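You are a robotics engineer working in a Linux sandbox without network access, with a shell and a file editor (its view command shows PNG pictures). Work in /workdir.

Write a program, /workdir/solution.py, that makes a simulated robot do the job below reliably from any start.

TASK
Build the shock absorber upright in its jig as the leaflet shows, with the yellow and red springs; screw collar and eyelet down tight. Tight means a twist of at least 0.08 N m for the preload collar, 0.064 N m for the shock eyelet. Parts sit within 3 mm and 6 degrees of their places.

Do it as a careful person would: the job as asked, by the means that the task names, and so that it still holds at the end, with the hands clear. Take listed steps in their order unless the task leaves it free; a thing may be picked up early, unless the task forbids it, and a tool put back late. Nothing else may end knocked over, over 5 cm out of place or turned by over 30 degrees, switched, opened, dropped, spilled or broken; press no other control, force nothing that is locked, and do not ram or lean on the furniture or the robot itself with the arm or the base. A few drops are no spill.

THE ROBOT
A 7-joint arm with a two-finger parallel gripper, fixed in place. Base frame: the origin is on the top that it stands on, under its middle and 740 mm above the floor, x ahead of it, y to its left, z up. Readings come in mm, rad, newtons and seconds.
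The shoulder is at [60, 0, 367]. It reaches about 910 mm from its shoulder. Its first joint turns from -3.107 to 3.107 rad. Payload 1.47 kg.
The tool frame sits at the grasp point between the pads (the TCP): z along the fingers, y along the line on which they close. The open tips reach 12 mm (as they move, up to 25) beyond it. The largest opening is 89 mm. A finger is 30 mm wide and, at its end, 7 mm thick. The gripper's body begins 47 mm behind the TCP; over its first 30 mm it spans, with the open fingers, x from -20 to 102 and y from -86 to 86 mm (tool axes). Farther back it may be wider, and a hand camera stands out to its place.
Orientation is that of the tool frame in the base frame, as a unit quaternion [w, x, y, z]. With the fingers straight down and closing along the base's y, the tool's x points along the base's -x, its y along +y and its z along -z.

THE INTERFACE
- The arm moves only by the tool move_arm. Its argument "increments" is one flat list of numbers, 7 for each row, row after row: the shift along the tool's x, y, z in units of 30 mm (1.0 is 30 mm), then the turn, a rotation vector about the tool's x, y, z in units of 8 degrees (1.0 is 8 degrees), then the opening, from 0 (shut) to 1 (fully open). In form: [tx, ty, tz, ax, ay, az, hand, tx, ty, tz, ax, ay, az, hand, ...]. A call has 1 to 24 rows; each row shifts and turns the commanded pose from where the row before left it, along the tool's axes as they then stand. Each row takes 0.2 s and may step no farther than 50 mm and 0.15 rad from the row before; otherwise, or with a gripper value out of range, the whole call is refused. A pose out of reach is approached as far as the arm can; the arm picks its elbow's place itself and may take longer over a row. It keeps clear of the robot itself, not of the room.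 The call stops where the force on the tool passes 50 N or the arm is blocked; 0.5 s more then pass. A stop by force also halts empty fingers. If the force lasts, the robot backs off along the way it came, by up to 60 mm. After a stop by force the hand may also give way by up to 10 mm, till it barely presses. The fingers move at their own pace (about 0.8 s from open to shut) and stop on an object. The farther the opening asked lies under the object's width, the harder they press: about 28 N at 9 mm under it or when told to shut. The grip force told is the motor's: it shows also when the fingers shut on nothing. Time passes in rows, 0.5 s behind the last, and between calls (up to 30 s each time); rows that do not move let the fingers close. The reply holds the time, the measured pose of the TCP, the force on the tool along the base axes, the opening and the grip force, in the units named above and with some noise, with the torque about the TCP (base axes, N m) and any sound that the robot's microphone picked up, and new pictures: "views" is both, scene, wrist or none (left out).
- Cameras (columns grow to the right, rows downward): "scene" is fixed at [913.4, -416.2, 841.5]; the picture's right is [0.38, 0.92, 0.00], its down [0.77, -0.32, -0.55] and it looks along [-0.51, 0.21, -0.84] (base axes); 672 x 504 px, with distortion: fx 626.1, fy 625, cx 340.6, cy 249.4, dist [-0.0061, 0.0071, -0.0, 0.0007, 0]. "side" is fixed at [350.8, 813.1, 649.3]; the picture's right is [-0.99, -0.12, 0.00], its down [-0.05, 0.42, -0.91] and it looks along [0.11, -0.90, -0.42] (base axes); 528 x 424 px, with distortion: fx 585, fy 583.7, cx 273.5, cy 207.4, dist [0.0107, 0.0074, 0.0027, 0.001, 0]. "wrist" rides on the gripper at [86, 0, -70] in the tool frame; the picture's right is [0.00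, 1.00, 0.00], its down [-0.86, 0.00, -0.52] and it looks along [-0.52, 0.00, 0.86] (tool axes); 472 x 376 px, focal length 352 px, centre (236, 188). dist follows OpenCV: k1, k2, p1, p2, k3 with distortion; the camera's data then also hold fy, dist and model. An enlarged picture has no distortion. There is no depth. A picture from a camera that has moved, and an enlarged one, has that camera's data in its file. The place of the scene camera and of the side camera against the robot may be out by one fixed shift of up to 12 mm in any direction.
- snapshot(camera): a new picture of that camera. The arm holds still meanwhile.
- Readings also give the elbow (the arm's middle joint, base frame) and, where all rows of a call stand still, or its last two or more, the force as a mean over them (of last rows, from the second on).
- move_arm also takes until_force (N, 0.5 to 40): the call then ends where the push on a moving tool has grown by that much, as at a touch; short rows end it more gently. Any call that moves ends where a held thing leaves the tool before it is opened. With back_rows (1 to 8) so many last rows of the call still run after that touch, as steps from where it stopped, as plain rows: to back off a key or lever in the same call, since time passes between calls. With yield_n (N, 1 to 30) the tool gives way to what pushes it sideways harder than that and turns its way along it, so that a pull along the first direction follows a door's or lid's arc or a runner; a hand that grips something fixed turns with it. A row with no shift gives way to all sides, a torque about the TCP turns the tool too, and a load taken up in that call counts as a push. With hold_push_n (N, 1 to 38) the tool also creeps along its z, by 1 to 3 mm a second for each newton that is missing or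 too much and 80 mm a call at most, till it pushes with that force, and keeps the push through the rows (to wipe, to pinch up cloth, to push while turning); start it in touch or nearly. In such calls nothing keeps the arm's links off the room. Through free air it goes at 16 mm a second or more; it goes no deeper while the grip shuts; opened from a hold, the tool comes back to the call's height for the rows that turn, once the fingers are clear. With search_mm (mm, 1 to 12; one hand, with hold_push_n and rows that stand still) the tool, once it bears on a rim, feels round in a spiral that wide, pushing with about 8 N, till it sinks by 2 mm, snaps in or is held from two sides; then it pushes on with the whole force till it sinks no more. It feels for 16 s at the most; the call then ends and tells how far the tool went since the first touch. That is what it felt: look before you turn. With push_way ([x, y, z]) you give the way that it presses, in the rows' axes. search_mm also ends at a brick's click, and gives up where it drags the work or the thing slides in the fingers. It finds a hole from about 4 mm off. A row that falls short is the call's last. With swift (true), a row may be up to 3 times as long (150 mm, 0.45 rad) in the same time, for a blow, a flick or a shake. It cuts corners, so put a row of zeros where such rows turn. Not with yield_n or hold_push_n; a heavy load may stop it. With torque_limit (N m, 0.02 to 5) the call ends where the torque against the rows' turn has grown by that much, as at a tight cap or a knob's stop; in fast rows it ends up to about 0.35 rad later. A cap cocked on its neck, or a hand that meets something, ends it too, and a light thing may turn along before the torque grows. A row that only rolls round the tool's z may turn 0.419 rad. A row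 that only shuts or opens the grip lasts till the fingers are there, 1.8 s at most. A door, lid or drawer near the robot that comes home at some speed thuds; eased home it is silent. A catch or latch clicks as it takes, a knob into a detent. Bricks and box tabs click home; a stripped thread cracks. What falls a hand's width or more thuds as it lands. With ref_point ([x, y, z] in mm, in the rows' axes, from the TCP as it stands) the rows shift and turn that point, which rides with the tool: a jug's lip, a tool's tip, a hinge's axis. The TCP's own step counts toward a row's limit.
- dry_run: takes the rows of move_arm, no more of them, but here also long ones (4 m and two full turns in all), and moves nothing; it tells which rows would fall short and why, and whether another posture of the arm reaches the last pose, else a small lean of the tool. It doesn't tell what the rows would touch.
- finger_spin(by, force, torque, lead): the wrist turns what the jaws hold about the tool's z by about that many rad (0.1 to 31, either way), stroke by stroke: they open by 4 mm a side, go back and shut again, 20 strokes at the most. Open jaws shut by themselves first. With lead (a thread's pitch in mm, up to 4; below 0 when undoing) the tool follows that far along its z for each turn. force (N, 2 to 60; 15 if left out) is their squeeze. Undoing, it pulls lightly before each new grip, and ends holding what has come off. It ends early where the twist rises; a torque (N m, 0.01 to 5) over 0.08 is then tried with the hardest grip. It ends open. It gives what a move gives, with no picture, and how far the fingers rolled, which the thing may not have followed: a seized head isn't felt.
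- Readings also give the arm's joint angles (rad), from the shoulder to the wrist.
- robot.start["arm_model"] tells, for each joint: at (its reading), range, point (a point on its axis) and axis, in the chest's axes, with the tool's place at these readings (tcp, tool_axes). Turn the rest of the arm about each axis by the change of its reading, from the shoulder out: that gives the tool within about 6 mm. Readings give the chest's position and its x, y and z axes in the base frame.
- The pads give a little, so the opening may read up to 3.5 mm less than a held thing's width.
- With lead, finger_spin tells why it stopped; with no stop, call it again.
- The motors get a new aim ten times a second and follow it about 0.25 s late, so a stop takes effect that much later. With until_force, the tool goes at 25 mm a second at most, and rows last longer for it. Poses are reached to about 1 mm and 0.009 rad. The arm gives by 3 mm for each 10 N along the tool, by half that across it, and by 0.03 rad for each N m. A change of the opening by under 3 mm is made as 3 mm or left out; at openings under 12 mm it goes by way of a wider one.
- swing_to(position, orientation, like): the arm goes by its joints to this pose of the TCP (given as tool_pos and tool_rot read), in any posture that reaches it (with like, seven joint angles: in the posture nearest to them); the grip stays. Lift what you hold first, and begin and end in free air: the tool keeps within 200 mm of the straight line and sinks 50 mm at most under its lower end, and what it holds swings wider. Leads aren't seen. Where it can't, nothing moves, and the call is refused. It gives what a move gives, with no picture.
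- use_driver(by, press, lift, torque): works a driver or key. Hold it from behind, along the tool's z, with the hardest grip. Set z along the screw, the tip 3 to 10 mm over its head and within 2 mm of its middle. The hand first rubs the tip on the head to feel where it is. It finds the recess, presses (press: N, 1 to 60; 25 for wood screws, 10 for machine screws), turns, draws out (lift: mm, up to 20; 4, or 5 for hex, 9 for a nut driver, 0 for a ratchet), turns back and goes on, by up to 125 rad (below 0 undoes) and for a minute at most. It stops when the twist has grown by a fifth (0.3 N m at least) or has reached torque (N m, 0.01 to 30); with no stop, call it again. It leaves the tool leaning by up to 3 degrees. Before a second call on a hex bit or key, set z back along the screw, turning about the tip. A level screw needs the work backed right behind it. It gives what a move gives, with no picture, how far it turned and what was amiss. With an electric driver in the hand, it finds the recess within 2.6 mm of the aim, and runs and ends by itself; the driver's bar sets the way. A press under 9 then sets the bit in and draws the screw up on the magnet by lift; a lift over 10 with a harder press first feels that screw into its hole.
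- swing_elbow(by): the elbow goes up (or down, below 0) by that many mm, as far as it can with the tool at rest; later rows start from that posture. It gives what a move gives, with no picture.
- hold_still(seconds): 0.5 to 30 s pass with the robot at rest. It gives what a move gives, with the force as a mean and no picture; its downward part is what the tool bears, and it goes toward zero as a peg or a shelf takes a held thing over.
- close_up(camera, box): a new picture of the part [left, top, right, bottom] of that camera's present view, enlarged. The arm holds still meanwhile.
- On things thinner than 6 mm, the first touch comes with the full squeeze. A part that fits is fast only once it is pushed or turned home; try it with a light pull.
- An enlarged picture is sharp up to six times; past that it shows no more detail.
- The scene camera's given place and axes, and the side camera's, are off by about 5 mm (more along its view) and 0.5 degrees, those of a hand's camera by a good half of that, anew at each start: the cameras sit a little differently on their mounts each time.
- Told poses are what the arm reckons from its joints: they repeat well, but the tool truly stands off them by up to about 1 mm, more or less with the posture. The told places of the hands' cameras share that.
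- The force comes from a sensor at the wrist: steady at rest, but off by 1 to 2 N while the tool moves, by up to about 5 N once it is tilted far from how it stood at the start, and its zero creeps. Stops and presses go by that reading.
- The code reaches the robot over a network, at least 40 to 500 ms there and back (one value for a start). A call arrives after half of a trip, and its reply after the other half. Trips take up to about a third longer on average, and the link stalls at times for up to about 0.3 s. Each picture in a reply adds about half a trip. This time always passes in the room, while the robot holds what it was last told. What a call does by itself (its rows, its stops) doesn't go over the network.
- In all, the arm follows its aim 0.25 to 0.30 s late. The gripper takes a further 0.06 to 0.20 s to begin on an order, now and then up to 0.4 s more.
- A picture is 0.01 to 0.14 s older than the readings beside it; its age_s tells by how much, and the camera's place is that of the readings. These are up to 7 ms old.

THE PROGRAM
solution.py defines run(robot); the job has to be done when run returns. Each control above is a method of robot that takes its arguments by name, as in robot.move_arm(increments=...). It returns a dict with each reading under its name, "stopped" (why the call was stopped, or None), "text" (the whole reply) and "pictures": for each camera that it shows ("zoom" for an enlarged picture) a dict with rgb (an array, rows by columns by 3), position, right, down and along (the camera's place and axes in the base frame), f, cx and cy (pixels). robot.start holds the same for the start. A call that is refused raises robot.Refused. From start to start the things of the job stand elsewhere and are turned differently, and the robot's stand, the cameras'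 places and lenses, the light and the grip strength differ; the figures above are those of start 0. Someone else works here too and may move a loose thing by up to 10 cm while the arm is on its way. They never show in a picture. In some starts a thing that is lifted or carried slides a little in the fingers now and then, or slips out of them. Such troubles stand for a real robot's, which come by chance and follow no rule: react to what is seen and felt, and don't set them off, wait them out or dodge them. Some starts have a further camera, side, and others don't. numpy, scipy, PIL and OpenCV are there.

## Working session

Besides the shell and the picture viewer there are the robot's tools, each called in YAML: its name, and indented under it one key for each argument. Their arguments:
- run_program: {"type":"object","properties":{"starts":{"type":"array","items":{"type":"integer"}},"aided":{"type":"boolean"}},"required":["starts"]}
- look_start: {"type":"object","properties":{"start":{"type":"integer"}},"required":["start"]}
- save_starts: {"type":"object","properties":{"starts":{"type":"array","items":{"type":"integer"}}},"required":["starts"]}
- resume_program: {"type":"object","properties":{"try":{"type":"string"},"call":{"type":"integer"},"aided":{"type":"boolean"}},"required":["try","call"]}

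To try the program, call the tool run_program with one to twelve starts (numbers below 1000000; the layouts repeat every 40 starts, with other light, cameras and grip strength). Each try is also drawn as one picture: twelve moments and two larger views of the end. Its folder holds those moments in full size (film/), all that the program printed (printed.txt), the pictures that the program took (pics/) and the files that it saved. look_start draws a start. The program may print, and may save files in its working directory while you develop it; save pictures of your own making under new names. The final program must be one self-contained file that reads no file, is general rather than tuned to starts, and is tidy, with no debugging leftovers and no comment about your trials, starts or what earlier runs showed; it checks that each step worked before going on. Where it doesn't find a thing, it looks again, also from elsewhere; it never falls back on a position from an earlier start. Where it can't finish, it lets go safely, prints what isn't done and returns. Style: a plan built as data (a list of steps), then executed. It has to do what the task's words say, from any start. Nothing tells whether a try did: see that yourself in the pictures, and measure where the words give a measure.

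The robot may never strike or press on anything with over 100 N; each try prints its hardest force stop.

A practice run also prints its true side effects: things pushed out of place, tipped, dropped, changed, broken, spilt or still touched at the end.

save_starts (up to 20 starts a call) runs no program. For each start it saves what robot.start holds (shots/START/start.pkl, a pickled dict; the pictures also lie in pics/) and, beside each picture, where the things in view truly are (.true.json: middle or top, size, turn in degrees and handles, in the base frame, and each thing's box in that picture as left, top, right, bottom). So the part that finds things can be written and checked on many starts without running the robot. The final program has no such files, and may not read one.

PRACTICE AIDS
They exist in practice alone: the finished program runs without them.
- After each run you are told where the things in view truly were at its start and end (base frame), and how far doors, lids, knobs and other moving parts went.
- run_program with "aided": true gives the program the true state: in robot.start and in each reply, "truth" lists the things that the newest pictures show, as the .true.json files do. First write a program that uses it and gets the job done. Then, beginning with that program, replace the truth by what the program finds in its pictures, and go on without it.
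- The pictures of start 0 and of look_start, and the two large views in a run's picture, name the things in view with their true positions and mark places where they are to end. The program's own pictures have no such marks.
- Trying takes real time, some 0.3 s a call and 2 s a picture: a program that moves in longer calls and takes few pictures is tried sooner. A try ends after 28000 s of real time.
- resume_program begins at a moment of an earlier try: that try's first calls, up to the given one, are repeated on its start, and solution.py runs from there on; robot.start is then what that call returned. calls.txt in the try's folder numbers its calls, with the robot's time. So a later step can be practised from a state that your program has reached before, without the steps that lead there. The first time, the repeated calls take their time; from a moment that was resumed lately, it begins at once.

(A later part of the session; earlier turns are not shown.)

```bash
cd /workdir; cat src/40_kinematics.py src/45_world.py src/50_arm.py src/60_scout.py
```

```text
# ---------------------------------------------------------------- kinematics

class Kinematics:
    """Forward and inverse kinematics for many postures at once."""

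    def __init__(self, start):
        model = start["arm_model"]
        chest = pose(start["chest position"], np.transpose(start["chest axes"]))
        self.at = np.array(model["at"])
        self.low, self.high = np.transpose(model["range"])
        self.points = moved(chest, model["point"])
        self.axes = unit(np.array(model["axis"]) @ chest[:3, :3].T)
        self.tool = chest @ frame(model["tcp"], model["tool_axes"][2], model["tool_axes"][0])
        self.skews = np.array([np.cross(np.eye(3), axis) for axis in self.axes])

    def forward(self, q):
        """Tool poses, joint points and joint axes of the postures q (n x 7)."""
        change = (np.atleast_2d(q) - self.at)[..., None, None]
        turns = np.eye(3) + np.sin(change) * self.skews + (1 - np.cos(change)) * (self.skews @ self.skews)
        R, p = np.tile(np.eye(3), (len(change), 1, 1)), np.zeros((len(change), 3))
        points, axes = [], []
        for j in range(7):
            points.append(R @ self.points[j] + p)
            axes.append(R @ self.axes[j])
            R = R @ turns[:, j]
            p = points[-1] - R @ self.points[j]
        T = np.tile(np.eye(4), (len(change), 1, 1))
        T[:, :3, :3], T[:, :3, 3] = R @ self.tool[:3, :3], R @ self.tool[:3, 3] + p
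        return T, np.stack(points, 1), np.stack(axes, 1)

    def solve(self, goals, q, rounds, swivel=None):
        """Postures near q that reach the goals; with a swivel they also drift towards that turn of the upper arm."""
        q = np.array(q, float)
        for k in range(rounds + 1):
            T, points, axes = self.forward(q)
            error = np.hstack([(goals - T)[:, :3, 3] / 300,
                               rotvec_of(goals[:, :3, :3] @ T[:, :3, :3].transpose(0, 2, 1))])
            if k == rounds:
                return q, norm(error) < 0.004
            J = np.concatenate([np.cross(axes, T[:, None, :3, 3] - points) / 300, axes], 2)
            back = J @ np.linalg.inv(J.transpose(0, 2, 1) @ J + 1e-3 * np.eye(6))
            step = (back @ error[..., None])[..., 0]
            if swivel is not None and k < rounds - 4:
                pull = -0.3 * q * [0, 0, 1, 0, 0.1, 0, 0.1]
                pull[:, 2] += 0.3 * swivel
                step += pull - (back @ (pull[:, None] @ J).transpose(0, 2, 1))[..., 0]
            q += step * np.minimum(1, 0.6 / np.maximum(np.abs(step).max(1, keepdims=True), 1e-9))
            if swivel is not None:
                q[:, [4, 6]] = wrap(q[:, [4, 6]])

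    def room(self, q):
        """How far each posture is from the nearest end of a joint."""
        return np.minimum(q - self.low, self.high - q).min(-1)


# ---------------------------------------------------------------- what stands where

GROUND = ("table", "board")


class World:
    """The poses of all things as last seen, and the stack of those that are assembled, from the jig up."""

    def __init__(self):
        self.poses = {"table": np.eye(4), "stand": np.eye(4)}
        self.stack = ["jig"]

    def move(self, name, T):
        """Notes a thing's new pose; what is stacked on it goes along."""
        if name in self.stack and name in self.poses:
            change = T @ inverse(self.poses[name])
            for upper in self.stack[self.stack.index(name) + 1:]:
                self.poses[upper] = change @ self.poses[upper]
        self.poses[name] = T

    def things(self, without=()):
        return [(SHAPES[name], T) for name, T in self.poses.items() if name not in without]

    def screens(self, without, point=None, within=130):
        """The things that may hide others, or those of them near a point."""
        return [(shape, T) for shape, T in self.things((*without, *GROUND))
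                if point is None or shape.distance(moved(inverse(T), point)) < within]

    def clearance(self, points, needs, without=(), enough=20.0):
        """The least room (at most `enough`) that each set of points (sets x points x 3) has to spare."""
        room = np.full(len(points), enough)
        owner = np.repeat(np.arange(len(points)), points.shape[1])
        needs, points = np.tile(needs, len(points)), points.reshape(-1, 3)
        for shape, T in self.things(without):
            top = T[2, 3] + np.maximum(T[2, :3] * shape.low, T[2, :3] * shape.high).sum()
            near = np.flatnonzero(points[:, 2] - needs < top + enough)
            local = moved(inverse(T), points[near])
            close = np.maximum(shape.low - local, local - shape.high).max(1) - needs[near] < enough
            near = near[close]
            np.minimum.at(room, owner[near], shape.distance(local[close]) - needs[near])
        return room

    def hand_clearance(self, tools, opening, without=(), load=None, enough=20.0):
        """The room round the hand, and round the points of its load, at each of the tool poses."""
        points, needs = hand_points(round(opening))
        if load is not None:
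            points, needs = np.vstack([points, load]), np.r_[needs, np.zeros(len(load))]
        tools = np.reshape(tools, (-1, 4, 4))
        placed = points @ tools[:, :3, :3].transpose(0, 2, 1) + tools[:, None, :3, 3]
        return self.clearance(placed, needs, without, enough)

    def arm_clearance(self, kinematics, postures):
        tools, joints, _ = kinematics.forward(postures)
        balls = [tools[:, :3, 3] - tools[:, :3, 2] * back for back in (205, 245)]
        balls += [joints[:, 5] + (joints[:, 3] - joints[:, 5]) * share for share in (0, 0.25, 0.5, 0.75, 1)]
        return self.clearance(np.stack(balls, 1), np.array([48, 48, 72, 66, 66, 70, 75.0]), ("stand",))

    def in_sight(self, point, eye, without=()):
        return not any(shape.hides(moved(inverse(T), [point]), moved(inverse(T), eye))[0]
                       for shape, T in self.things(without))


# ---------------------------------------------------------------- moving

class Dropped(Trouble):
    """The held part has left the fingers."""


class NoWay(Trouble):
    """The arm cannot get there."""


@dataclass
class Option:
    """One way to do a piece of work: the tool poses that it passes, the first in free air."""
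    cost: float
    path: list
    detail: object = None
    posture: np.ndarray = None


class Arm:
    """Moves the hand clear of everything in the world, and takes the wrist camera's pictures."""

    def __init__(self, robot, world):
        self.robot, self.world, self.lens = robot, world, Lens()
        self.kinematics = Kinematics(robot.start)
        self.note(robot.start)
        self.aim, self.opening = self.tool, min(self.width, FULL_OPENING)
        self.load = None
        self.blank = View(robot.start["pictures"]["wrist"], self.lens)
        self.mount = inverse(self.tool) @ self.blank.told

    def note(self, reply):
        w, x, y, z = reply["tool_rot"]
        self.tool = pose(reply["tool_pos"], Rotation.from_quat([x, y, z, w]).as_matrix())
        self.joints, self.width = np.array(reply["joint angles"]), reply["grip_width"]
        self.force = np.array(reply.get("mean force") or reply["contact_force"])
        self.torque = np.array(reply["wrist_torque"])
        self.stopped = reply["stopped"]
        if self.stopped:
            self.aim = self.tool

    def rows(self, poses):
        rows, last = [], self.aim
        for T in poses:
            step, last = inverse(last) @ T, T
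            rows += [*step[:3, 3] / 30, *rotvec_of(step) / (8 * DEG), self.opening / FULL_OPENING]
        return [float(value) for value in rows]

    def follow(self, poses, **options):
        """Passes through poses that are each a row apart. Gives why it stopped early, if it did."""
        for first in range(0, len(poses), 24):
            batch = poses[first:first + 24]
            increments, self.aim = self.rows(batch), batch[-1]
            self.note(self.robot.move_arm(increments=increments, **options))
            self.check_load()
            if self.stopped:
                return self.stopped
        return None

    def go(self, *goals, step=35, step_angle=0.13, **options):
        """Goes straight from goal to goal."""
        return self.follow([T for A, B in zip((self.aim, *goals), goals) for T in between(A, B, step, step_angle)],
                           **options)

    def go_freely(self, *goals, **options):
        if self.go(*goals, **options):
            raise Trouble(f"the arm was stopped: {self.stopped}")

    def go_exactly(self, goal):
        """Goes to the goal and takes up what the readings say is left of the way."""
        self.go_freely(goal, goal)
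        for _ in range(2):
            if gap(self.tool, goal)[0] > 0.35:
                self.aim = self.aim @ inverse(goal) @ self.tool
                self.go_freely(goal, goal)

    def rise_to(self, height):
        self.go_freely(shift(max(height - self.aim[2, 3], 0) * Z) @ self.aim)

    def set_opening(self, opening):
        self.opening = float(np.clip(opening, 0, FULL_OPENING))
        self.follow([self.aim] * 2)

    def rest(self, seconds=0.5):
        self.note(self.robot.hold_still(seconds=seconds))

    def check_load(self):
        if self.load is not None and self.width < 5:
            self.load = None
            raise Dropped("the part slipped out of the fingers")

    def reaches(self, goals):
        """Whether the robot itself finds the straight ways through these goals within reach."""
        poses = [T for A, B in zip((self.aim, *goals), goals) for T in between(A, B, 150, 0.5)]
        return not self.robot.dry_run(increments=self.rows(poses[:24])).get("would fall short")

    def rank(self, options):
        """The options that the arm can carry out, each with its first posture, cheapest first."""
        if not options:
            return []
        kinematics = self.kinematics
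        paths = np.array([option.path for option in options])
        bearing = np.arctan2(paths[:, 0, 1, 3], paths[:, 0, 0, 3] - kinematics.points[0, 0])
        seeds = [np.tile(self.joints, (len(options), 1))]
        for forearm, wrist, roll in ((0, 1.1, 0), (0, 1.1, 3), (1.5, 0.9, 0), (-1.5, 0.9, 0), (0, -0.7, 0), (3, -0.7, 0)):
            seeds.append(np.column_stack([bearing, np.tile([0.2, 0, 2, forearm, wrist, roll], (len(options), 1))]))
        swivels = (0, 0.6, -0.6) if len(options) <= 50 else (0,)
        owner = np.tile(np.arange(len(options)), len(seeds) * len(swivels))
        first, good = kinematics.solve(paths[owner, 0], np.vstack(seeds * len(swivels)), 24,
                                       np.repeat(swivels, len(seeds) * len(options)))
        good &= kinematics.room(first) > 0.08
        owner, first = owner[good], first[good]
        q, strain = first, np.zeros(len(first))
        for k in range(paths.shape[1]):
            if not len(q):
                return []
            q, good = kinematics.solve(paths[owner, k], q, 5)
            room = kinematics.room(q)
            strain = np.maximum(strain, 8 * np.maximum(0.3 - room, 0) + 8 * np.maximum(0.35 - np.abs(q[:, 5]), 0)
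                                + 4 * np.maximum(q[:, 5] - 2.1, 0) + 4 * np.maximum(0.9 - q[:, 3], 0)
                                + 0.4 * (q[:, 5] < 0) + 0.5 * np.abs(q[:, 2]))
            good &= (room > 0.08) & (q[:, 3] > 0.6) & (self.world.arm_clearance(kinematics, q) > 5)
            owner, first, q, strain = owner[good], first[good], q[good], strain[good]
        costs = np.array([options[k].cost for k in owner]) + strain + 0.12 * norm(first - self.joints)
        ranked = {}
        for k in np.argsort(costs):
            option = options[owner[k]]
            ranked.setdefault(owner[k], Option(costs[k], option.path, option.detail, first[k]))
        return list(ranked.values())

    def enter(self, options):
        """Goes to the first pose of the best option that proves workable, and gives that option."""
        for option in self.rank(options)[:8]:
            if self.travel(option.posture):
                self.go_freely(option.path[0])
                if len(option.path) == 1 or self.reaches(option.path[1:]):
                    return option
        raise NoWay("the arm finds no way to get there")

    def raised(self, posture, height):
        T = self.kinematics.forward(posture)[0]
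        T[0, 2, 3] = max(T[0, 2, 3], height)
        q = self.kinematics.solve(T, [posture], 10)[0][0]
        return np.clip(q, self.kinematics.low + 0.05, self.kinematics.high - 0.05)

    def route_is_clear(self, route):
        postures = np.vstack([np.linspace(a, b, int(np.abs(b - a).max() / 0.04) + 2) for a, b in zip(route, route[1:])])
        tools = self.kinematics.forward(postures)[0]
        room = self.world.hand_clearance(tools, self.width, load=self.load)
        from_ends = np.minimum(norm(tools[:, :3, 3] - tools[0, :3, 3]), norm(tools[:, :3, 3] - tools[-1, :3, 3]))
        ends = min(room[0], room[-1], 15)
        return (room[-1] > 0 and np.all(room >= np.minimum(15, ends - 1 + 0.2 * from_ends))
                and tools[:, 2, 3].min() > min(tools[0, 2, 3], tools[-1, 2, 3], 150) - 10
                and self.world.arm_clearance(self.kinematics, postures).min() > 0)

    def travel(self, posture):
        """Swings to a posture, no higher than needed to stay clear. Tells whether it got there."""
        for height in (0, 190, 250, 310, 380, 460):
            route = [self.joints, self.raised(self.joints, height), self.raised(posture, height), posture]
            if self.route_is_clear(route):
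                try:
                    for a, b in zip(route, route[1:]):
                        pieces = int(np.ceil(np.max(np.abs(b - a) / [0.9, 0.9, 0.9, 0.9, 1.3, 1.1, 2.5]) - 0.02))
                        for q in np.linspace(a, b, pieces + 1)[1:]:
                            self.swing(q)
                    return True
                except self.robot.Refused:
                    continue
        return False

    def swing(self, posture):
        T = self.kinematics.forward(posture)[0][0]
        x, y, z, w = Rotation.from_matrix(T[:3, :3]).as_quat()
        reply = self.robot.swing_to(position=T[:3, 3].tolist(), orientation=[float(v) for v in (w, x, y, z)],
                                    like=posture.tolist())
        self.aim = T
        self.note(reply)
        self.check_load()
        if self.stopped:
            raise Trouble(f"the arm was stopped: {self.stopped}")

    def picture(self, point=None, radius=None):
        """A wrist picture: the whole view, or enlarged round a point."""
        if point is None:
            picture = self.robot.snapshot(camera="wrist")["pictures"]["wrist"]
        else:
            self.blank.told, self.blank.tool = self.tool @ self.mount, self.tool
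            size = self.blank.size
            half = np.clip(radius / self.blank.pixel(point) / size[1], 1 / 12, 1 / 2) * size
            middle = np.clip(self.blank.project(point), half, size - half)
            box = [float(value) for value in (*(middle - half), *(middle + half))]
            picture = self.robot.close_up(camera="wrist", box=box)["pictures"]["zoom"]
        tool = self.tool.copy()
        tool[:3, 3] = picture["position"] - tool[:3, :3] @ self.mount[:3, 3]
        return View(picture, self.lens, tool, self.width)

    def look_from(self, point, distance, slant, shun=(), without=(), rolls=None):
        """Aims the wrist camera at a point, slanted about this much and well apart from the shunned eyes."""
        options = []
        for lean in (slant, abs(slant - 17 * DEG), slant + 15 * DEG, slant + 28 * DEG):
            for bearing in np.arange(0, 360, 30) * DEG:
                way = np.sin(lean) * heading(bearing) + np.cos(lean) * Z
                eye = point + distance * way
                sides = unit(np.cross(way, heading(np.arange(4) * np.pi / 2 + 0.1)))
                if (all(angle_between(way, other - point) > 33 * DEG for other in shun)
                        and all(self.world.in_sight(point + 20 * way + 22 * side, eye, (*GROUND, *without)) for side in sides)):
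                    for roll in np.arange(0, 360, 60) * DEG if rolls is None else rolls:
                        tool = frame(eye, -way, heading(roll)) @ inverse(self.mount)
                        options.append(Option(2.5 * abs(lean - slant) + 0.6 * angle_between(tool[:3, 2], -Z), [tool]))
        options.sort(key=lambda option: option.cost + 0.3 * gap(option.path[0], self.tool)[1])
        for first in range(0, len(options), 100):
            batch = options[first:first + 100]
            room = self.world.hand_clearance([option.path[0] for option in batch], self.width, load=self.load)
            batch = [option for option, spare in zip(batch, room) if spare >= 18]
            if self.rank(batch):
                return self.enter(batch)
        raise NoWay("the arm finds no place to look from")


# ---------------------------------------------------------------- finding things

LOOSE = ("body", "green spring", "red spring", "yellow spring", "collar", "cup", "eyelet", "coupler")
OVER_THE_BOARD = ((190, 70), (190, -80), (0, -80), (-190, -80), (-190, 70), (0, 70))
ROUND_THE_BOARD = ((330, 120), (330, -110), (100, -150), (-100, -150), (-330, -110), (-330, 120), (-100, 150), (100, 150))


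class Scout:
    """Keeps the world up to date with the cameras."""

    def __init__(self, robot, arm, world):
        self.robot, self.arm, self.world = robot, arm, world
        self.fixed_views = []
        self.handled = set()

    def overview(self, points, distance=400):
        """Whole wrist pictures from above those of the points that the arm can look at."""
        views = []
        for point in points:
            with contextlib.suppress(NoWay):
                self.arm.look_from(point, distance, 12 * DEG, without=self.world.stack)
                views.append(self.arm.picture())
        return views

    def find_bench(self):
        """Finds the board and the leaflet roughly: by the fixed cameras, failing that by the wrist camera."""
        cameras = [name for name in self.robot.start["pictures"] if name != "wrist"]
        self.fixed_views = [View(self.robot.start["pictures"]["scene"], Lens())]
        board = find_board(self.fixed_views)
        self.arm.set_opening(FULL_OPENING)
        self.arm.rise_to(380)
        wrist_views = []
        for bearing in np.array([0, -40, 40, -80, 80, -120, 120]) * DEG:
            if board is None:
                wrist_views += self.overview([450 * heading(bearing)], 560)
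                self.fixed_views = [View(self.robot.snapshot(camera=name)["pictures"][name], Lens()) for name in cameras]
                board = find_board(self.fixed_views + wrist_views)
        if board is None:
            raise Trouble("the kit's board is nowhere to be seen")
        self.world.poses.update(board=board, fittings=board, jig=board @ JIG_HOME,
                                leaflet=find_leaflet(board, self.fixed_views + wrist_views))

    def calibrate_camera(self):
        """Learns the wrist camera's colour cast from the grey board, and its error on the hand from the jig."""
        arm, board = self.arm, self.world.poses["board"]
        arm.lens.error = np.eye(4)
        views = self.overview([self.world.poses["jig"][:3, 3]])
        grid = flat_poses(np.arange(-120, 121, 8), np.arange(-90, 91, 8), [0.0])[:, :3, 3] + BOARD_TOP * Z
        colours = colours_at(moved(board, grid), views) + 1
        arm.lens.gain = np.median(colours.mean(1, keepdims=True) / colours, 0).astype(np.float32)
        fits = [recognise("jig", point, views) for point in candidates("jig", views, board, self.screens("jig"))[:2]]
        score, jig = max(fits, key=lambda found: found[0], default=(0, None))
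        if score < 0.4:
            raise Trouble("the jig is not to be seen")
        self.world.move("jig", jig)
        middle, views = jig[:3, 3], []
        for distance, slant, roll in ((330, 5, 90), (330, 5, -90), (200, 25, -90), (200, 25, 0), (200, 25, 90), (200, 25, 180)):
            rolls = np.arctan2(middle[1], middle[0]) + (roll + np.array([-20, 0, 20])) * DEG
            with contextlib.suppress(NoWay):
                arm.look_from(middle, distance, slant * DEG, without=("jig",), rolls=rolls)
                views.append(arm.picture(middle, 70))
        jig = calibrate(arm.lens, SHAPES["jig"], jig, views)
        if len(views) < 4 or min(agreement(SHAPES["jig"], jig, [view]) for view in views) < SURE:
            raise Trouble("the wrist camera's views of the jig do not agree")
        self.world.move("jig", jig)

    def survey(self):
        """Looks over the whole board and finds every thing that is not yet assembled."""
        poses = self.world.poses
        views = self.overview(moved(poses["board"], [(x, y, 15) for x, y in OVER_THE_BOARD]))
        poses["board"] = poses["fittings"] = refine_board(poses["board"], views)
        poses["leaflet"] = find_leaflet(poses["board"], self.fixed_views + views)
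        poses.setdefault("body", poses["board"] @ BODY_HOME)
        doubtful = [name for name in ("jig", *LOOSE) if name not in self.world.stack[1:] and not self.spot(name, views)]
        for name in doubtful:
            self.search(name, views)

    def spot(self, name, views):
        """Looks for a thing in wide views, first where it last was. Tells whether it is beyond doubt."""
        last = self.world.poses.pop(name, None)
        places = [] if last is None else [(last[:3, 3], last)]
        places += [(point, None) for point in candidates(name, views, self.world.poses["board"], self.screens(name))[:2]]
        if last is not None:
            self.world.poses[name] = last
        for point, expected in places:
            score, T = recognise(name, point, views, self.screens(name, point), expected, name in self.handled)
            if score > (SURE if name in ("jig", "body") else 0.68):
                self.world.move(name, T)
                return True
        return False

    def screens(self, name, point=None):
        """What may hide a thing; the stack does not count for the jig, since it goes where the jig goes."""
        if name == "jig":
            return self.world.screens(self.world.stack, point)
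        return self.world.screens([name], point)

    def confirm(self, name, point, expected=None):
        """Takes two close looks at a place. Tells whether the thing is there, and if so notes its pose."""
        size = norm(SHAPES[name].high[1:])
        near = [name, "fittings", *(self.world.stack if point[2] > 55 or name == "jig" else ())]
        slant = (50 if point[2] > 55 else 28) * DEG
        views = []
        with contextlib.suppress(NoWay):
            for _ in range(2):
                self.arm.look_from(point, 205 + 0.5 * size, slant, [view.eye for view in views], near)
                views.append(self.arm.picture(point, size + (22 if expected is not None else 32)))
        if not views:
            return False
        screens = self.screens(name, point)
        score, T = recognise(name, point, views, screens, expected, name in self.handled)
        if score < SURE or min(agreement(SHAPES[name], T, [view], screens) for view in views) < SURE - 0.1:
            return False
        self.world.move(name, T)
        return True

    def search(self, name, views=None):
        """Looks for a thing all over the board, then round it."""
        board = self.world.poses["board"]
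        tried = []
        for stations in (OVER_THE_BOARD, ROUND_THE_BOARD):
            views = views or self.overview(moved(board, [(x, y, 15) for x, y in stations]))
            for point in candidates(name, views, board, self.screens(name)):
                if all(norm(point - other) > 15 for other in tried):
                    tried.append(point)
                    score, T = recognise(name, point, views, self.screens(name, point), None, name in self.handled)
                    if self.confirm(name, T[:3, 3] if score > 0.4 else point, T if score > 0.4 else None):
                        return
            views = None
        raise Trouble(f"the {name} is nowhere to be seen")

    def locate(self, name):
        """Measures a thing's pose closely, searching for it if it is no longer where it was."""
        last = self.world.poses.get(name)
        if last is None or not self.confirm(name, last[:3, 3], last):
            self.search(name)
        return self.world.poses[name]
```

```bash
cd /workdir; cat src/70_grips.py src/80_worker.py src/90_plan.py
```

```text
# ---------------------------------------------------------------- grips and seats

@dataclass(frozen=True, eq=False)
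class Grip:
    """A pose of the tool in a part's frame, and the width that the fingers close on.

    For a level grip the frame is first turned about the part's axis till its x axis points up."""
    tool: np.ndarray
    width: float
    cost: float
    level: bool = True


def grip_pose(lean, height, x, z):
    """The tool leaning against the part's axis, whose point at this height lies at (x, 0, z) in the tool.

    With a lean above nought the camera is on the low side."""
    return frame(height * Z, -Z, -X) @ turn(-lean * DEG * Y) @ shift([-x, 0, -z])


def corner_pose(lean, height, width):
    """A grip on a flat round thing: the fingers' lowest corner is at this height, close by the axis."""
    inset = np.interp(abs(lean), [0, 30], [15.3, 2.0])
    x = np.copysign(15.3 - inset * np.cos(lean * DEG), lean)
    return grip_pose(lean, height, x, tip_reach(width) + inset * np.sin(abs(lean) * DEG))


def ring_grips(width, lowest, usual):
    return [Grip(corner_pose(lean, lowest + rise, width), width, abs(lean - usual) / 40 + 0.4 * rise)
            for lean in (usual, usual - 7, -22, 0, 22) for rise in (0, 1.5, 3)]


def spring_grips(length):
    upright = [Grip(grip_pose(lean, length / 2 - 10, 0, 15), 36, abs(lean + 33) / 40) for lean in (-33, -42, -20, 0)]
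    sideways = [Grip(grip_pose(lean, height, 0, 15), 36, 0.6 + abs(lean - 45) / 150 + abs(height - length / 6) / 60)
                for lean in (45, 60, 75, 90, -90, -75, -62) for height in {0, length / 2 - 17.5}]
    return upright + sideways


def eyelet_grips():
    across_the_head = [Grip(frame(8 * Z, Y, side * Z) @ turn(skew * DEG * Z) @ corner_pose(lean, rise - 3.2, 21), 21,
                            abs(lean + 40) / 60 + 0.5 * (side < 0) + abs(skew) / 20 + 0.4 * rise, level=False)
                       for side in (1, -1) for lean in (-40, -25, 0, 20) for skew in (0, -25, 25) for rise in (0, 1.5)]
    end_to_end = [Grip(frame([0, 0, 0], X, side * Y) @ corner_pose(lean, rise - 5, 37) @ shift(-x * X), 37,
                       1 + abs(x) / 20 + 0.3 * rise)
                  for side in (1, -1) for lean, x in ((0, 0), (0, 9), (0, -9), (20, 0), (-20, 0), (-35, 0), (-50, 0))
                  for rise in (0, 2)]
    return across_the_head + end_to_end


GRIPS = {
    "body": [Grip(grip_pose(lean, height, 0, 19.5), 23.8, abs(lean - 42) / 50 + abs(height + 25) / 30)
             for lean in (42, 50, 60, 75) for height in (-27, -25, -23, -21, -10)],
    "collar": ring_grips(41, -4.5, -36),
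    "yellow spring": spring_grips(35),
    "coupler": ring_grips(37.8, -4.0, -33),
    "red spring": spring_grips(70),
    "cup": ring_grips(37.8, -3.5, -33),
    "eyelet": eyelet_grips(),
}

# Heights of the parts' middles over the body's middle (the body's: over the jig's), as they come to rest.
SEATS = {"body": 87, "collar": -42.5, "yellow spring": -28.5, "coupler": -8, "red spring": 30, "cup": 67, "eyelet": 97.5}


def symmetries(name):
    """The turns after which a part serves as it did before."""
    spins = [turn(angle * DEG * Z) for angle in range(0, 360, 180 if name in ("body", "eyelet") else 15)]
    return spins + ([turn(np.pi * X) @ spin for spin in spins] if isinstance(SHAPES[name], Spring) else [])


@dataclass(frozen=True)
class Thread:
    """How a threaded part is screwed down: its pitch, its travel from where it rests, and how it is gripped."""
    pitch: float
    travel: float
    width: float
    grip_height: float
    leans: tuple
    strokes: tuple
    piece: float


THREADS = {"collar": Thread(1.5, 6, 41, -45, (42, 38, 50, 60), (120, 80, 60, 40), 20),
           "eyelet": Thread(1.0, 5, 10, 104, (0, 15, -15), (180,), 30)}


# ---------------------------------------------------------------- handling

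def raised_by(T, height):
    return shift(height * Z) @ T


class Worker:
    """Picks the parts up, puts them on the stack and screws them down."""

    def __init__(self, robot):
        self.world = World()
        self.arm = Arm(robot, self.world)
        self.scout = Scout(robot, self.arm, self.world)
        self.held = None

    def clear_options(self, options, opening, without, load=None, least=1.5):
        """The options whose paths leave the hand room; the tighter ones are made dearer."""
        if not options:
            return []
        poses = np.array([option.path for option in options])
        room = self.world.hand_clearance(poses.reshape(-1, 4, 4), opening, without, load, 10.0)
        room = room.reshape(poses.shape[:2]).min(1)
        return [replace(option, cost=option.cost + 0.1 * (10 - spare)) for option, spare in zip(options, room) if spare >= least]

    # ---- where a part belongs

    def base_of(self, name):
        return "jig" if name == "body" else "body"

    def seat(self, name):
        T = self.world.poses[self.base_of(name)] @ shift(SEATS[name] * Z)
        return frame(T[:3, 3], T[:3, 2], self.world.poses["jig"][:3, 0])

    def way_on(self, name):
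        """How far above its seat a part is just clear of the jig or of the rod."""
        return SHAPES[self.base_of(name)].high[2] - SEATS[name] - SHAPES[name].low[2]

    def seating_error(self, name):
        """How far a part is beside and above its seat, and how much it leans."""
        T = inverse(self.seat(name)) @ self.world.poses[name]
        lean = angle_between(T[:3, 2], Z)
        return norm(T[:2, 3]), T[2, 3], min(lean, np.pi - lean) if isinstance(SHAPES[name], Spring) else lean

    def is_seated(self, name):
        beside, above, lean = self.seating_error(name)
        screwed = THREADS[name].travel if name in THREADS else 0
        return beside < 2.7 and -2.5 - screwed < above < 2.0 and lean < 5.5 * DEG

    def seating_options(self, name, part_in_hand, width):
        """Ways to bring the held part down on its seat; the detail is the part's turn on the seat."""
        seat, to_tool, way = self.seat(name), inverse(part_in_hand), self.way_on(name)
        options = [Option(0, [seat @ shift(height * Z) @ spin @ to_tool for height in np.linspace(way + 25, -1, 5)], spin)
                   for spin in symmetries(name) if (spin @ to_tool)[2, 2] < 0.3]
        return self.clear_options(options, width + 12, [name], least=0.5)

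    # ---- picking up

    def on_the_stack(self, name):
        return self.seating_error(name)[0] < 15

    def lift_for(self, name):
        """How far a part has to be lifted to be clear of what is round it."""
        return max(75, self.way_on(name) - self.seating_error(name)[1] + 15) if self.on_the_stack(name) else 75

    def ways_to_grip(self, name, grip):
        """Ways to come down on a part with a grip; the detail is the grip and the opening to come with."""
        world, part = self.world, self.world.poses[name]
        if grip.level and not (name == "body" and self.on_the_stack(name)):
            part = frame(part[:3, 3], part[:3, 2], Z)
        tools = np.array([part @ spin @ grip.tool for spin in symmetries(name)])
        things = [other for other in world.poses if other not in GROUND]
        tools = tools[(tools[:, 2, 2] < -0.4) & (world.hand_clearance(tools, grip.width, things, enough=2.0) > 0.7)]
        found, heights = [], (self.lift_for(name), 45, 14, 0)
        for margin, slanted, extra in ((16, False, 0), (8, False, 0.6), (16, True, 0.8), (8, True, 1.4)):
            opening = grip.width + margin
            options = [Option(grip.cost + extra + 0.8 * abs(tool[2, 1]),
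                              [shift(h * (-tool[:3, 2] if slanted else Z)) @ tool for h in heights], (grip, opening))
                       for tool in tools[world.hand_clearance(tools, opening, things, enough=2.0) > 0.7]]
            found += self.clear_options(options, opening, [name, *GROUND], least=1.0)
            if len(found) > len(tools) / 3:
                break
        return found

    def way_out(self, name, tool, width):
        """A shift by which the gripped part can be lifted without brushing anything, or None."""
        load = moved(inverse(tool) @ self.world.poses[name], SHAPES[name].surface(6))
        if self.on_the_stack(name):
            return self.lift_for(name) * self.seat(name)[:3, 2]
        for way in [Z, *(Z + slope * heading(bearing * DEG) for slope in (0.5, 1.2) for bearing in range(0, 360, 45))]:
            tools = [shift(height * way) @ tool for height in (14, 26, 40, 55, 75)]
            if self.world.hand_clearance(tools, width, [name], load, 3.0).min() > (0.5 if way is Z else 2.5):
                return 75 * way
        return None

    def grasp_options(self, name, next_options):
        """Good ways to grip a part from which `next_options` can go on, with the cost of that added."""
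        found, best = [], np.inf
        for grip in sorted(GRIPS[name], key=lambda grip: grip.cost):
            if grip.cost > best - 0.9:
                break
            options = [option for option in self.arm.rank(self.ways_to_grip(name, grip))[:8]
                       if self.way_out(name, option.path[-1], grip.width) is not None]
            if options:
                in_hand = inverse(options[0].path[-1]) @ self.world.poses[name]
                for onward in self.arm.rank(next_options(name, in_hand, grip.width))[:1]:
                    found += [replace(option, cost=option.cost + onward.cost) for option in options]
                    best = min(best, options[0].cost + onward.cost)
        return sorted(found, key=lambda option: option.cost)[:30]

    def pick(self, name, options):
        arm, shape, planned = self.arm, SHAPES[name], self.world.poses[name]
        if not options:
            raise NoWay(f"there is no room to grip the {name}")
        arm.set_opening(max(option.detail[1] for option in options))
        option = arm.enter(options)
        grip, opening = option.detail
        way_out = self.way_out(name, option.path[-1], grip.width)
        arm.set_opening(opening)
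        view = arm.picture(planned[:3, 3], norm(shape.high[1:]) + 14)
        score, part = fit(shape, planned, [view], (2, 2, 0.02, 1e-3, 1e-3, 1e-3), screens=self.scout.screens(name, planned[:3, 3]))
        if score < SURE - 0.15 or gap(part, planned)[0] > 5:
            raise Trouble(f"the {name} is no longer where it was")
        above, _, near, goal = (part @ inverse(planned) @ T for T in option.path)
        if arm.go(near, step=5, until_force=7) or arm.go(goal, step=2, until_force=7):
            if gap(arm.tool, goal)[0] > 2:
                arm.go(above)
                raise Trouble(f"the fingers met something on the way to the {name}")
        self.scout.handled.add(name)
        arm.set_opening(0)
        if abs(arm.width - grip.width + 1) > 4:
            arm.set_opening(opening)
            arm.go(above)
            raise Trouble(f"the fingers did not close on the {name} as they should")
        in_hand = inverse(arm.tool) @ part
        in_hand[1, 3] -= (inverse(arm.tool) @ goal @ [0, 0, 18, 1])[1]
        self.take(name, in_hand)
        arm.go_freely(shift(12 * unit(way_out)) @ goal, step=4)
        arm.go_freely(shift(way_out) @ goal, step=15)
        self.measure_in_hand()

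    def take(self, name, in_hand):
        self.world.poses.pop(name, None)
        self.held = name, in_hand
        self.arm.load = moved(in_hand, SHAPES[name].surface(6))

    def measure_in_hand(self):
        """Sees how the part sits between the fingers, where it may have slid or swung."""
        name, in_hand = self.held
        shape, freedom = SHAPES[name], (2, 0.5, 2, 0.02, 0.1, 0.02)
        view = self.arm.picture(moved(self.arm.tool, in_hand[:3, 3]), norm(shape.high[1:]) + 8).from_hand()
        score, T = fit(shape, in_hand, [view], freedom, reaches=(2, 1.2, 0.7, 0.45))
        self.take(name, T)
        return score

    def let_go(self, width):
        name, in_hand = self.held
        self.world.poses[name] = self.arm.tool @ in_hand
        self.held = self.arm.load = None
        self.arm.set_opening(width)

    # ---- setting down on the board

    def free_spots(self, name):
        """Places on the board with much room round them and within easy reach."""
        grid = flat_poses(np.arange(-230, 231, 20), np.arange(-100, 101, 20), [0.0])[:, :3, 3] + BOARD_TOP * Z
        spots = moved(self.world.poses["board"], grid)
        room = self.world.clearance(spots[:, None] + [[0, 0, 12], [0, 0, 70]], np.zeros(2), [name, *GROUND], 110.0)
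        return spots[np.argsort(np.abs(norm(spots[:, :2]) - 470) / 8 - room)[[0, 6]]]

    def resting_options(self, name, part_in_hand, width):
        """Ways to set the held part down on a free spot, as nearly upright (or flat) as the grip allows."""
        points, options = moved(part_in_hand, SHAPES[name].surface(3)), []
        for spot, lean, bearing in itertools.product(self.free_spots(name), range(-60, 61, 4), range(0, 360, 45)):
            tool = frame(spot, -Z, heading(bearing * DEG)) @ turn(lean * DEG * Y)
            part, placed = tool @ part_in_hand, moved(tool, points)
            tool = shift([*(spot - part[:3, 3])[:2], BOARD_TOP - placed[:, 2].min()]) @ tool
            upright = angle_between(part[:3, 2], Z)
            amiss = abs(upright - np.pi / 2) if name in ("body", "eyelet") else upright
            if isinstance(SHAPES[name], Spring):
                amiss = min(upright, np.pi - upright, abs(upright - np.pi / 2) + 0.1)
            options.append(Option(4 * amiss + abs(lean) / 200, [raised_by(tool, 75), raised_by(tool, 15), tool]))
        options.sort(key=lambda option: option.cost)
        for first in range(0, len(options), 48):
            batch = self.clear_options(options[first:first + 48], width + 14, [name], least=0.3)
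            if batch:
                return batch
        return []

    def set_down(self):
        arm, width = self.arm, self.arm.width
        above, near, goal = arm.enter(self.resting_options(*self.held, width)).path
        arm.go(near, step=5, until_force=5) or arm.go(raised_by(goal, -2), step=2, until_force=4)
        self.let_go(width + 14)
        arm.go_freely(above, step=15)

    # ---- putting on

    def measure_base(self, name):
        """Measures the jig or the body from either side of the pose that the hand is in."""
        arm, base, middle = self.arm, self.base_of(name), self.arm.aim
        guess = self.world.poses[base]
        target, radius = (guess[:3, 3], 60) if base == "jig" else (moved(guess, 30 * Z), 70)
        views, screens = [], self.world.screens([base], guess[:3, 3], 60)
        for side in (1, -1):
            stations = [middle @ shift([0, side * offset, -back]) for offset, back in ((55, 25), (50, 0), (30, 0), (12, 0))]
            room = self.world.hand_clearance(stations, arm.width, load=arm.load)
            station = next((T for T, spare in zip(stations, room) if spare > 8 and arm.reaches([T])), middle)
            arm.go_freely(station, station)
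            views.append(arm.picture(target, radius))
            screens.append((SHAPES[name], arm.tool @ self.held[1]))
            arm.go_freely(middle)
        freedom = (10, 10, 1, 1e-3, 1e-3, 1) if base == "jig" else (5, 5, 0.3, 0.02, 0.02, 0.02)
        score, T = fit(SHAPES[base], guess, views, freedom, screens=screens)
        if score < SURE - 0.15:
            raise Trouble(f"the {base} is no longer where it was")
        self.world.move(base, T)

    def put_on(self, name):
        arm = self.arm
        width = arm.width
        spin = arm.enter(self.seating_options(name, self.held[1], width)).detail
        self.measure_base(name)

        def tool_at(height, aside=(0, 0, 0)):
            return shift(aside) @ self.seat(name) @ shift(height * Z) @ spin @ inverse(self.held[1])

        entry = self.way_on(name) + 6
        arm.go_freely(tool_at(entry + 10))
        self.measure_in_hand()
        arm.go_exactly(tool_at(entry))
        ahead = unit(np.cross(arm.tool[:3, 1], Z))
        start = entry
        for u, v in NUDGES:
            aside = u * ahead + v * arm.tool[:3, 1]
            arm.go_freely(tool_at(start, aside), step=3)
            arm.go(tool_at(-2.5, aside), step=2.5 if name != "eyelet" else 1.2, until_force=5)
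            height = (inverse(self.seat(name)) @ arm.tool @ self.held[1])[2, 3]
            if height < 1.8:
                break
            start = min(entry, height + 4)
            arm.go_freely(shift((start - height) * Z) @ arm.aim, step=3)
            self.measure_in_hand()
        else:
            arm.go_freely(tool_at(entry + 10), step=8)
            raise Trouble(f"the {name} does not go down on to its seat")
        above = shift((entry + 20) * self.seat(name)[:3, 2]) @ arm.aim
        self.let_go(width + 13)
        arm.go_freely(above, step=15)

    def assemble(self, name):
        """Puts a part on the stack and checks that it sits there."""
        self.scout.locate(name)
        if not self.is_seated(name):
            options = self.grasp_options(name, self.seating_options)
            if not options:
                self.pick(name, self.grasp_options(name, self.resting_options))
                self.set_down()
                self.scout.locate(name)
                options = self.grasp_options(name, self.seating_options)
            self.pick(name, options)
            self.put_on(name)
            self.arm.set_opening(FULL_OPENING)
            self.scout.locate(name)
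            if not self.is_seated(name):
                raise Trouble(f"the {name} does not sit as it should")
        self.world.stack.append(name)

    # ---- screwing down

    def stroke_options(self, name):
        """Clockwise strokes round the part's axis; the detail is the stroke's angle."""
        thread, part = THREADS[name], self.world.poses[name]
        body = self.world.poses["body"]
        middle = part[:3, 3] + part[:3, 2] * (body[2, 3] + thread.grip_height - part[2, 3])
        axis = frame(middle, body[:3, 2], part[:3, 0])
        options = []
        for lean, stroke, spin in itertools.product(thread.leans, thread.strokes, symmetries(name)):
            poses = [axis @ turn(angle * DEG * Z) @ spin @ grip_pose(lean, 0, 0, 16) for angle in np.linspace(0, stroke, 9)]
            cost = abs(lean - thread.leans[0]) / 25 + (thread.strokes[0] - stroke) / 50
            options.append(Option(cost, [poses[0] @ shift(-60 * Z), poses[0] @ shift(-25 * Z), *poses], (axis, stroke)))
        options.sort(key=lambda option: option.cost)
        for first in range(0, len(options), 96):
            batch = self.clear_options(options[first:first + 96], thread.width + 16, [name], least=2.5)
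            if self.arm.rank(batch):
                return batch
        raise NoWay(f"there is no room to turn the {name}")

    def twist(self, axis):
        """The torque that the hand feels about an axis, against a clockwise turn."""
        lever = (self.arm.tool - axis)[:3, 3] / 1000
        return (self.arm.torque + np.cross(lever, self.arm.force)) @ axis[:3, 2]

    def tighten(self, name, torque):
        """Screws a part down in strokes till it resists with well over the torque asked."""
        arm, thread = self.arm, THREADS[name]
        self.scout.locate(name)
        arm.set_opening(thread.width + 16)
        option = arm.enter(self.stroke_options(name))
        axis, stroke = option.detail
        end = option.path[2]

        def tool_at(angle):
            """The hand's pose this many degrees before the stroke's end."""
            return axis @ shift(thread.pitch * angle / 360 * Z) @ turn(angle * DEG * Z) @ inverse(axis) @ end

        def swing(start, stop, **options):
            count = int(np.ceil(abs(stop - start) / 7))
            return arm.follow([tool_at(angle) for angle in np.linspace(start, stop, count + 1)[1:]], **options)

        if arm.go(end, step=5, until_force=7):
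            arm.go(option.path[0])
            raise Trouble(f"the fingers met something on the way to the {name}")
        angles = np.arange(0, stroke + 1, thread.piece)
        idle = [self.twist(axis)]
        for start, stop in zip(angles, angles[1:]):
            swing(start, stop)
            idle.append(self.twist(axis))
        twist = turned = 0
        while twist < 2.5 * torque and turned < 360 * (thread.travel / thread.pitch + 2):
            angle, creep = stroke, self.twist(axis) - idle[-1]
            arm.set_opening(0)
            while angle > 0 and twist < 2.5 * torque:
                step = min(angle, thread.piece if twist < 0.7 * torque else 4)
                swing(angle, angle - step)
                angle, turned = angle - step, turned + step
                twist = self.twist(axis) - creep - np.interp(angle, angles, idle)
            if twist > torque:
                swing(angle, angle + 3)
                angle += 3
            arm.set_opening(thread.width + 16)
            if twist < 2.5 * torque:
                swing(angle, stroke)
        arm.go_freely(arm.aim @ shift(-60 * Z), step=15)
        arm.set_opening(FULL_OPENING)
        self.scout.locate(name)
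        if twist < 2.5 * torque or self.seating_error(name)[1] > 2 - thread.travel:
            raise Trouble(f"the {name} is not screwed down tight")

    def stand_clear(self):
        self.arm.rise_to(330)


NUDGES = [(0, 0), (0, 0), (0.9, 0), (-0.9, 0), (0, 0.9), (0, -0.9), (1.8, 0), (-1.8, 0), (1, 1.4), (-1, -1.4), (-1, 1.4), (1, -1.4)]


# ---------------------------------------------------------------- the plan

@dataclass(frozen=True)
class Step:
    text: str
    action: str
    arguments: tuple = ()


PLAN = [
    Step("find the kit's board", "scout.find_bench"),
    Step("check the wrist camera against the jig", "scout.calibrate_camera"),
    Step("find the parts", "scout.survey"),
    Step("stand the body in the jig", "assemble", ("body",)),
    Step("put the preload collar on", "assemble", ("collar",)),
    Step("screw the preload collar down tight", "tighten", ("collar", 0.08)),
    Step("put the yellow spring on", "assemble", ("yellow spring",)),
    Step("put the spring coupler on", "assemble", ("coupler",)),
    Step("put the red spring on", "assemble", ("red spring",)),
    Step("put the spring cup on", "assemble", ("cup",)),
    Step("put the eyelet on", "assemble", ("eyelet",)),
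    Step("screw the eyelet down tight", "tighten", ("eyelet", 0.064)),
    Step("take the hand away", "stand_clear"),
]
ATTEMPTS = 3


def carry_out(worker, step):
    """Tries a step till it has worked. Tells whether it has."""
    for _ in range(ATTEMPTS):
        try:
            operator.attrgetter(step.action)(worker)(*step.arguments)
            return True
        except Trouble as trouble:
            print(f"{step.text}: {trouble}")
            if worker.held:
                return False
    return False


def run(robot):
    worker = Worker(robot)
    for number, step in enumerate(PLAN):
        if not carry_out(worker, step):
            print("Not done: " + "; ".join(rest.text for rest in PLAN[number:]))
            return
    print("The shock absorber is built.")
```

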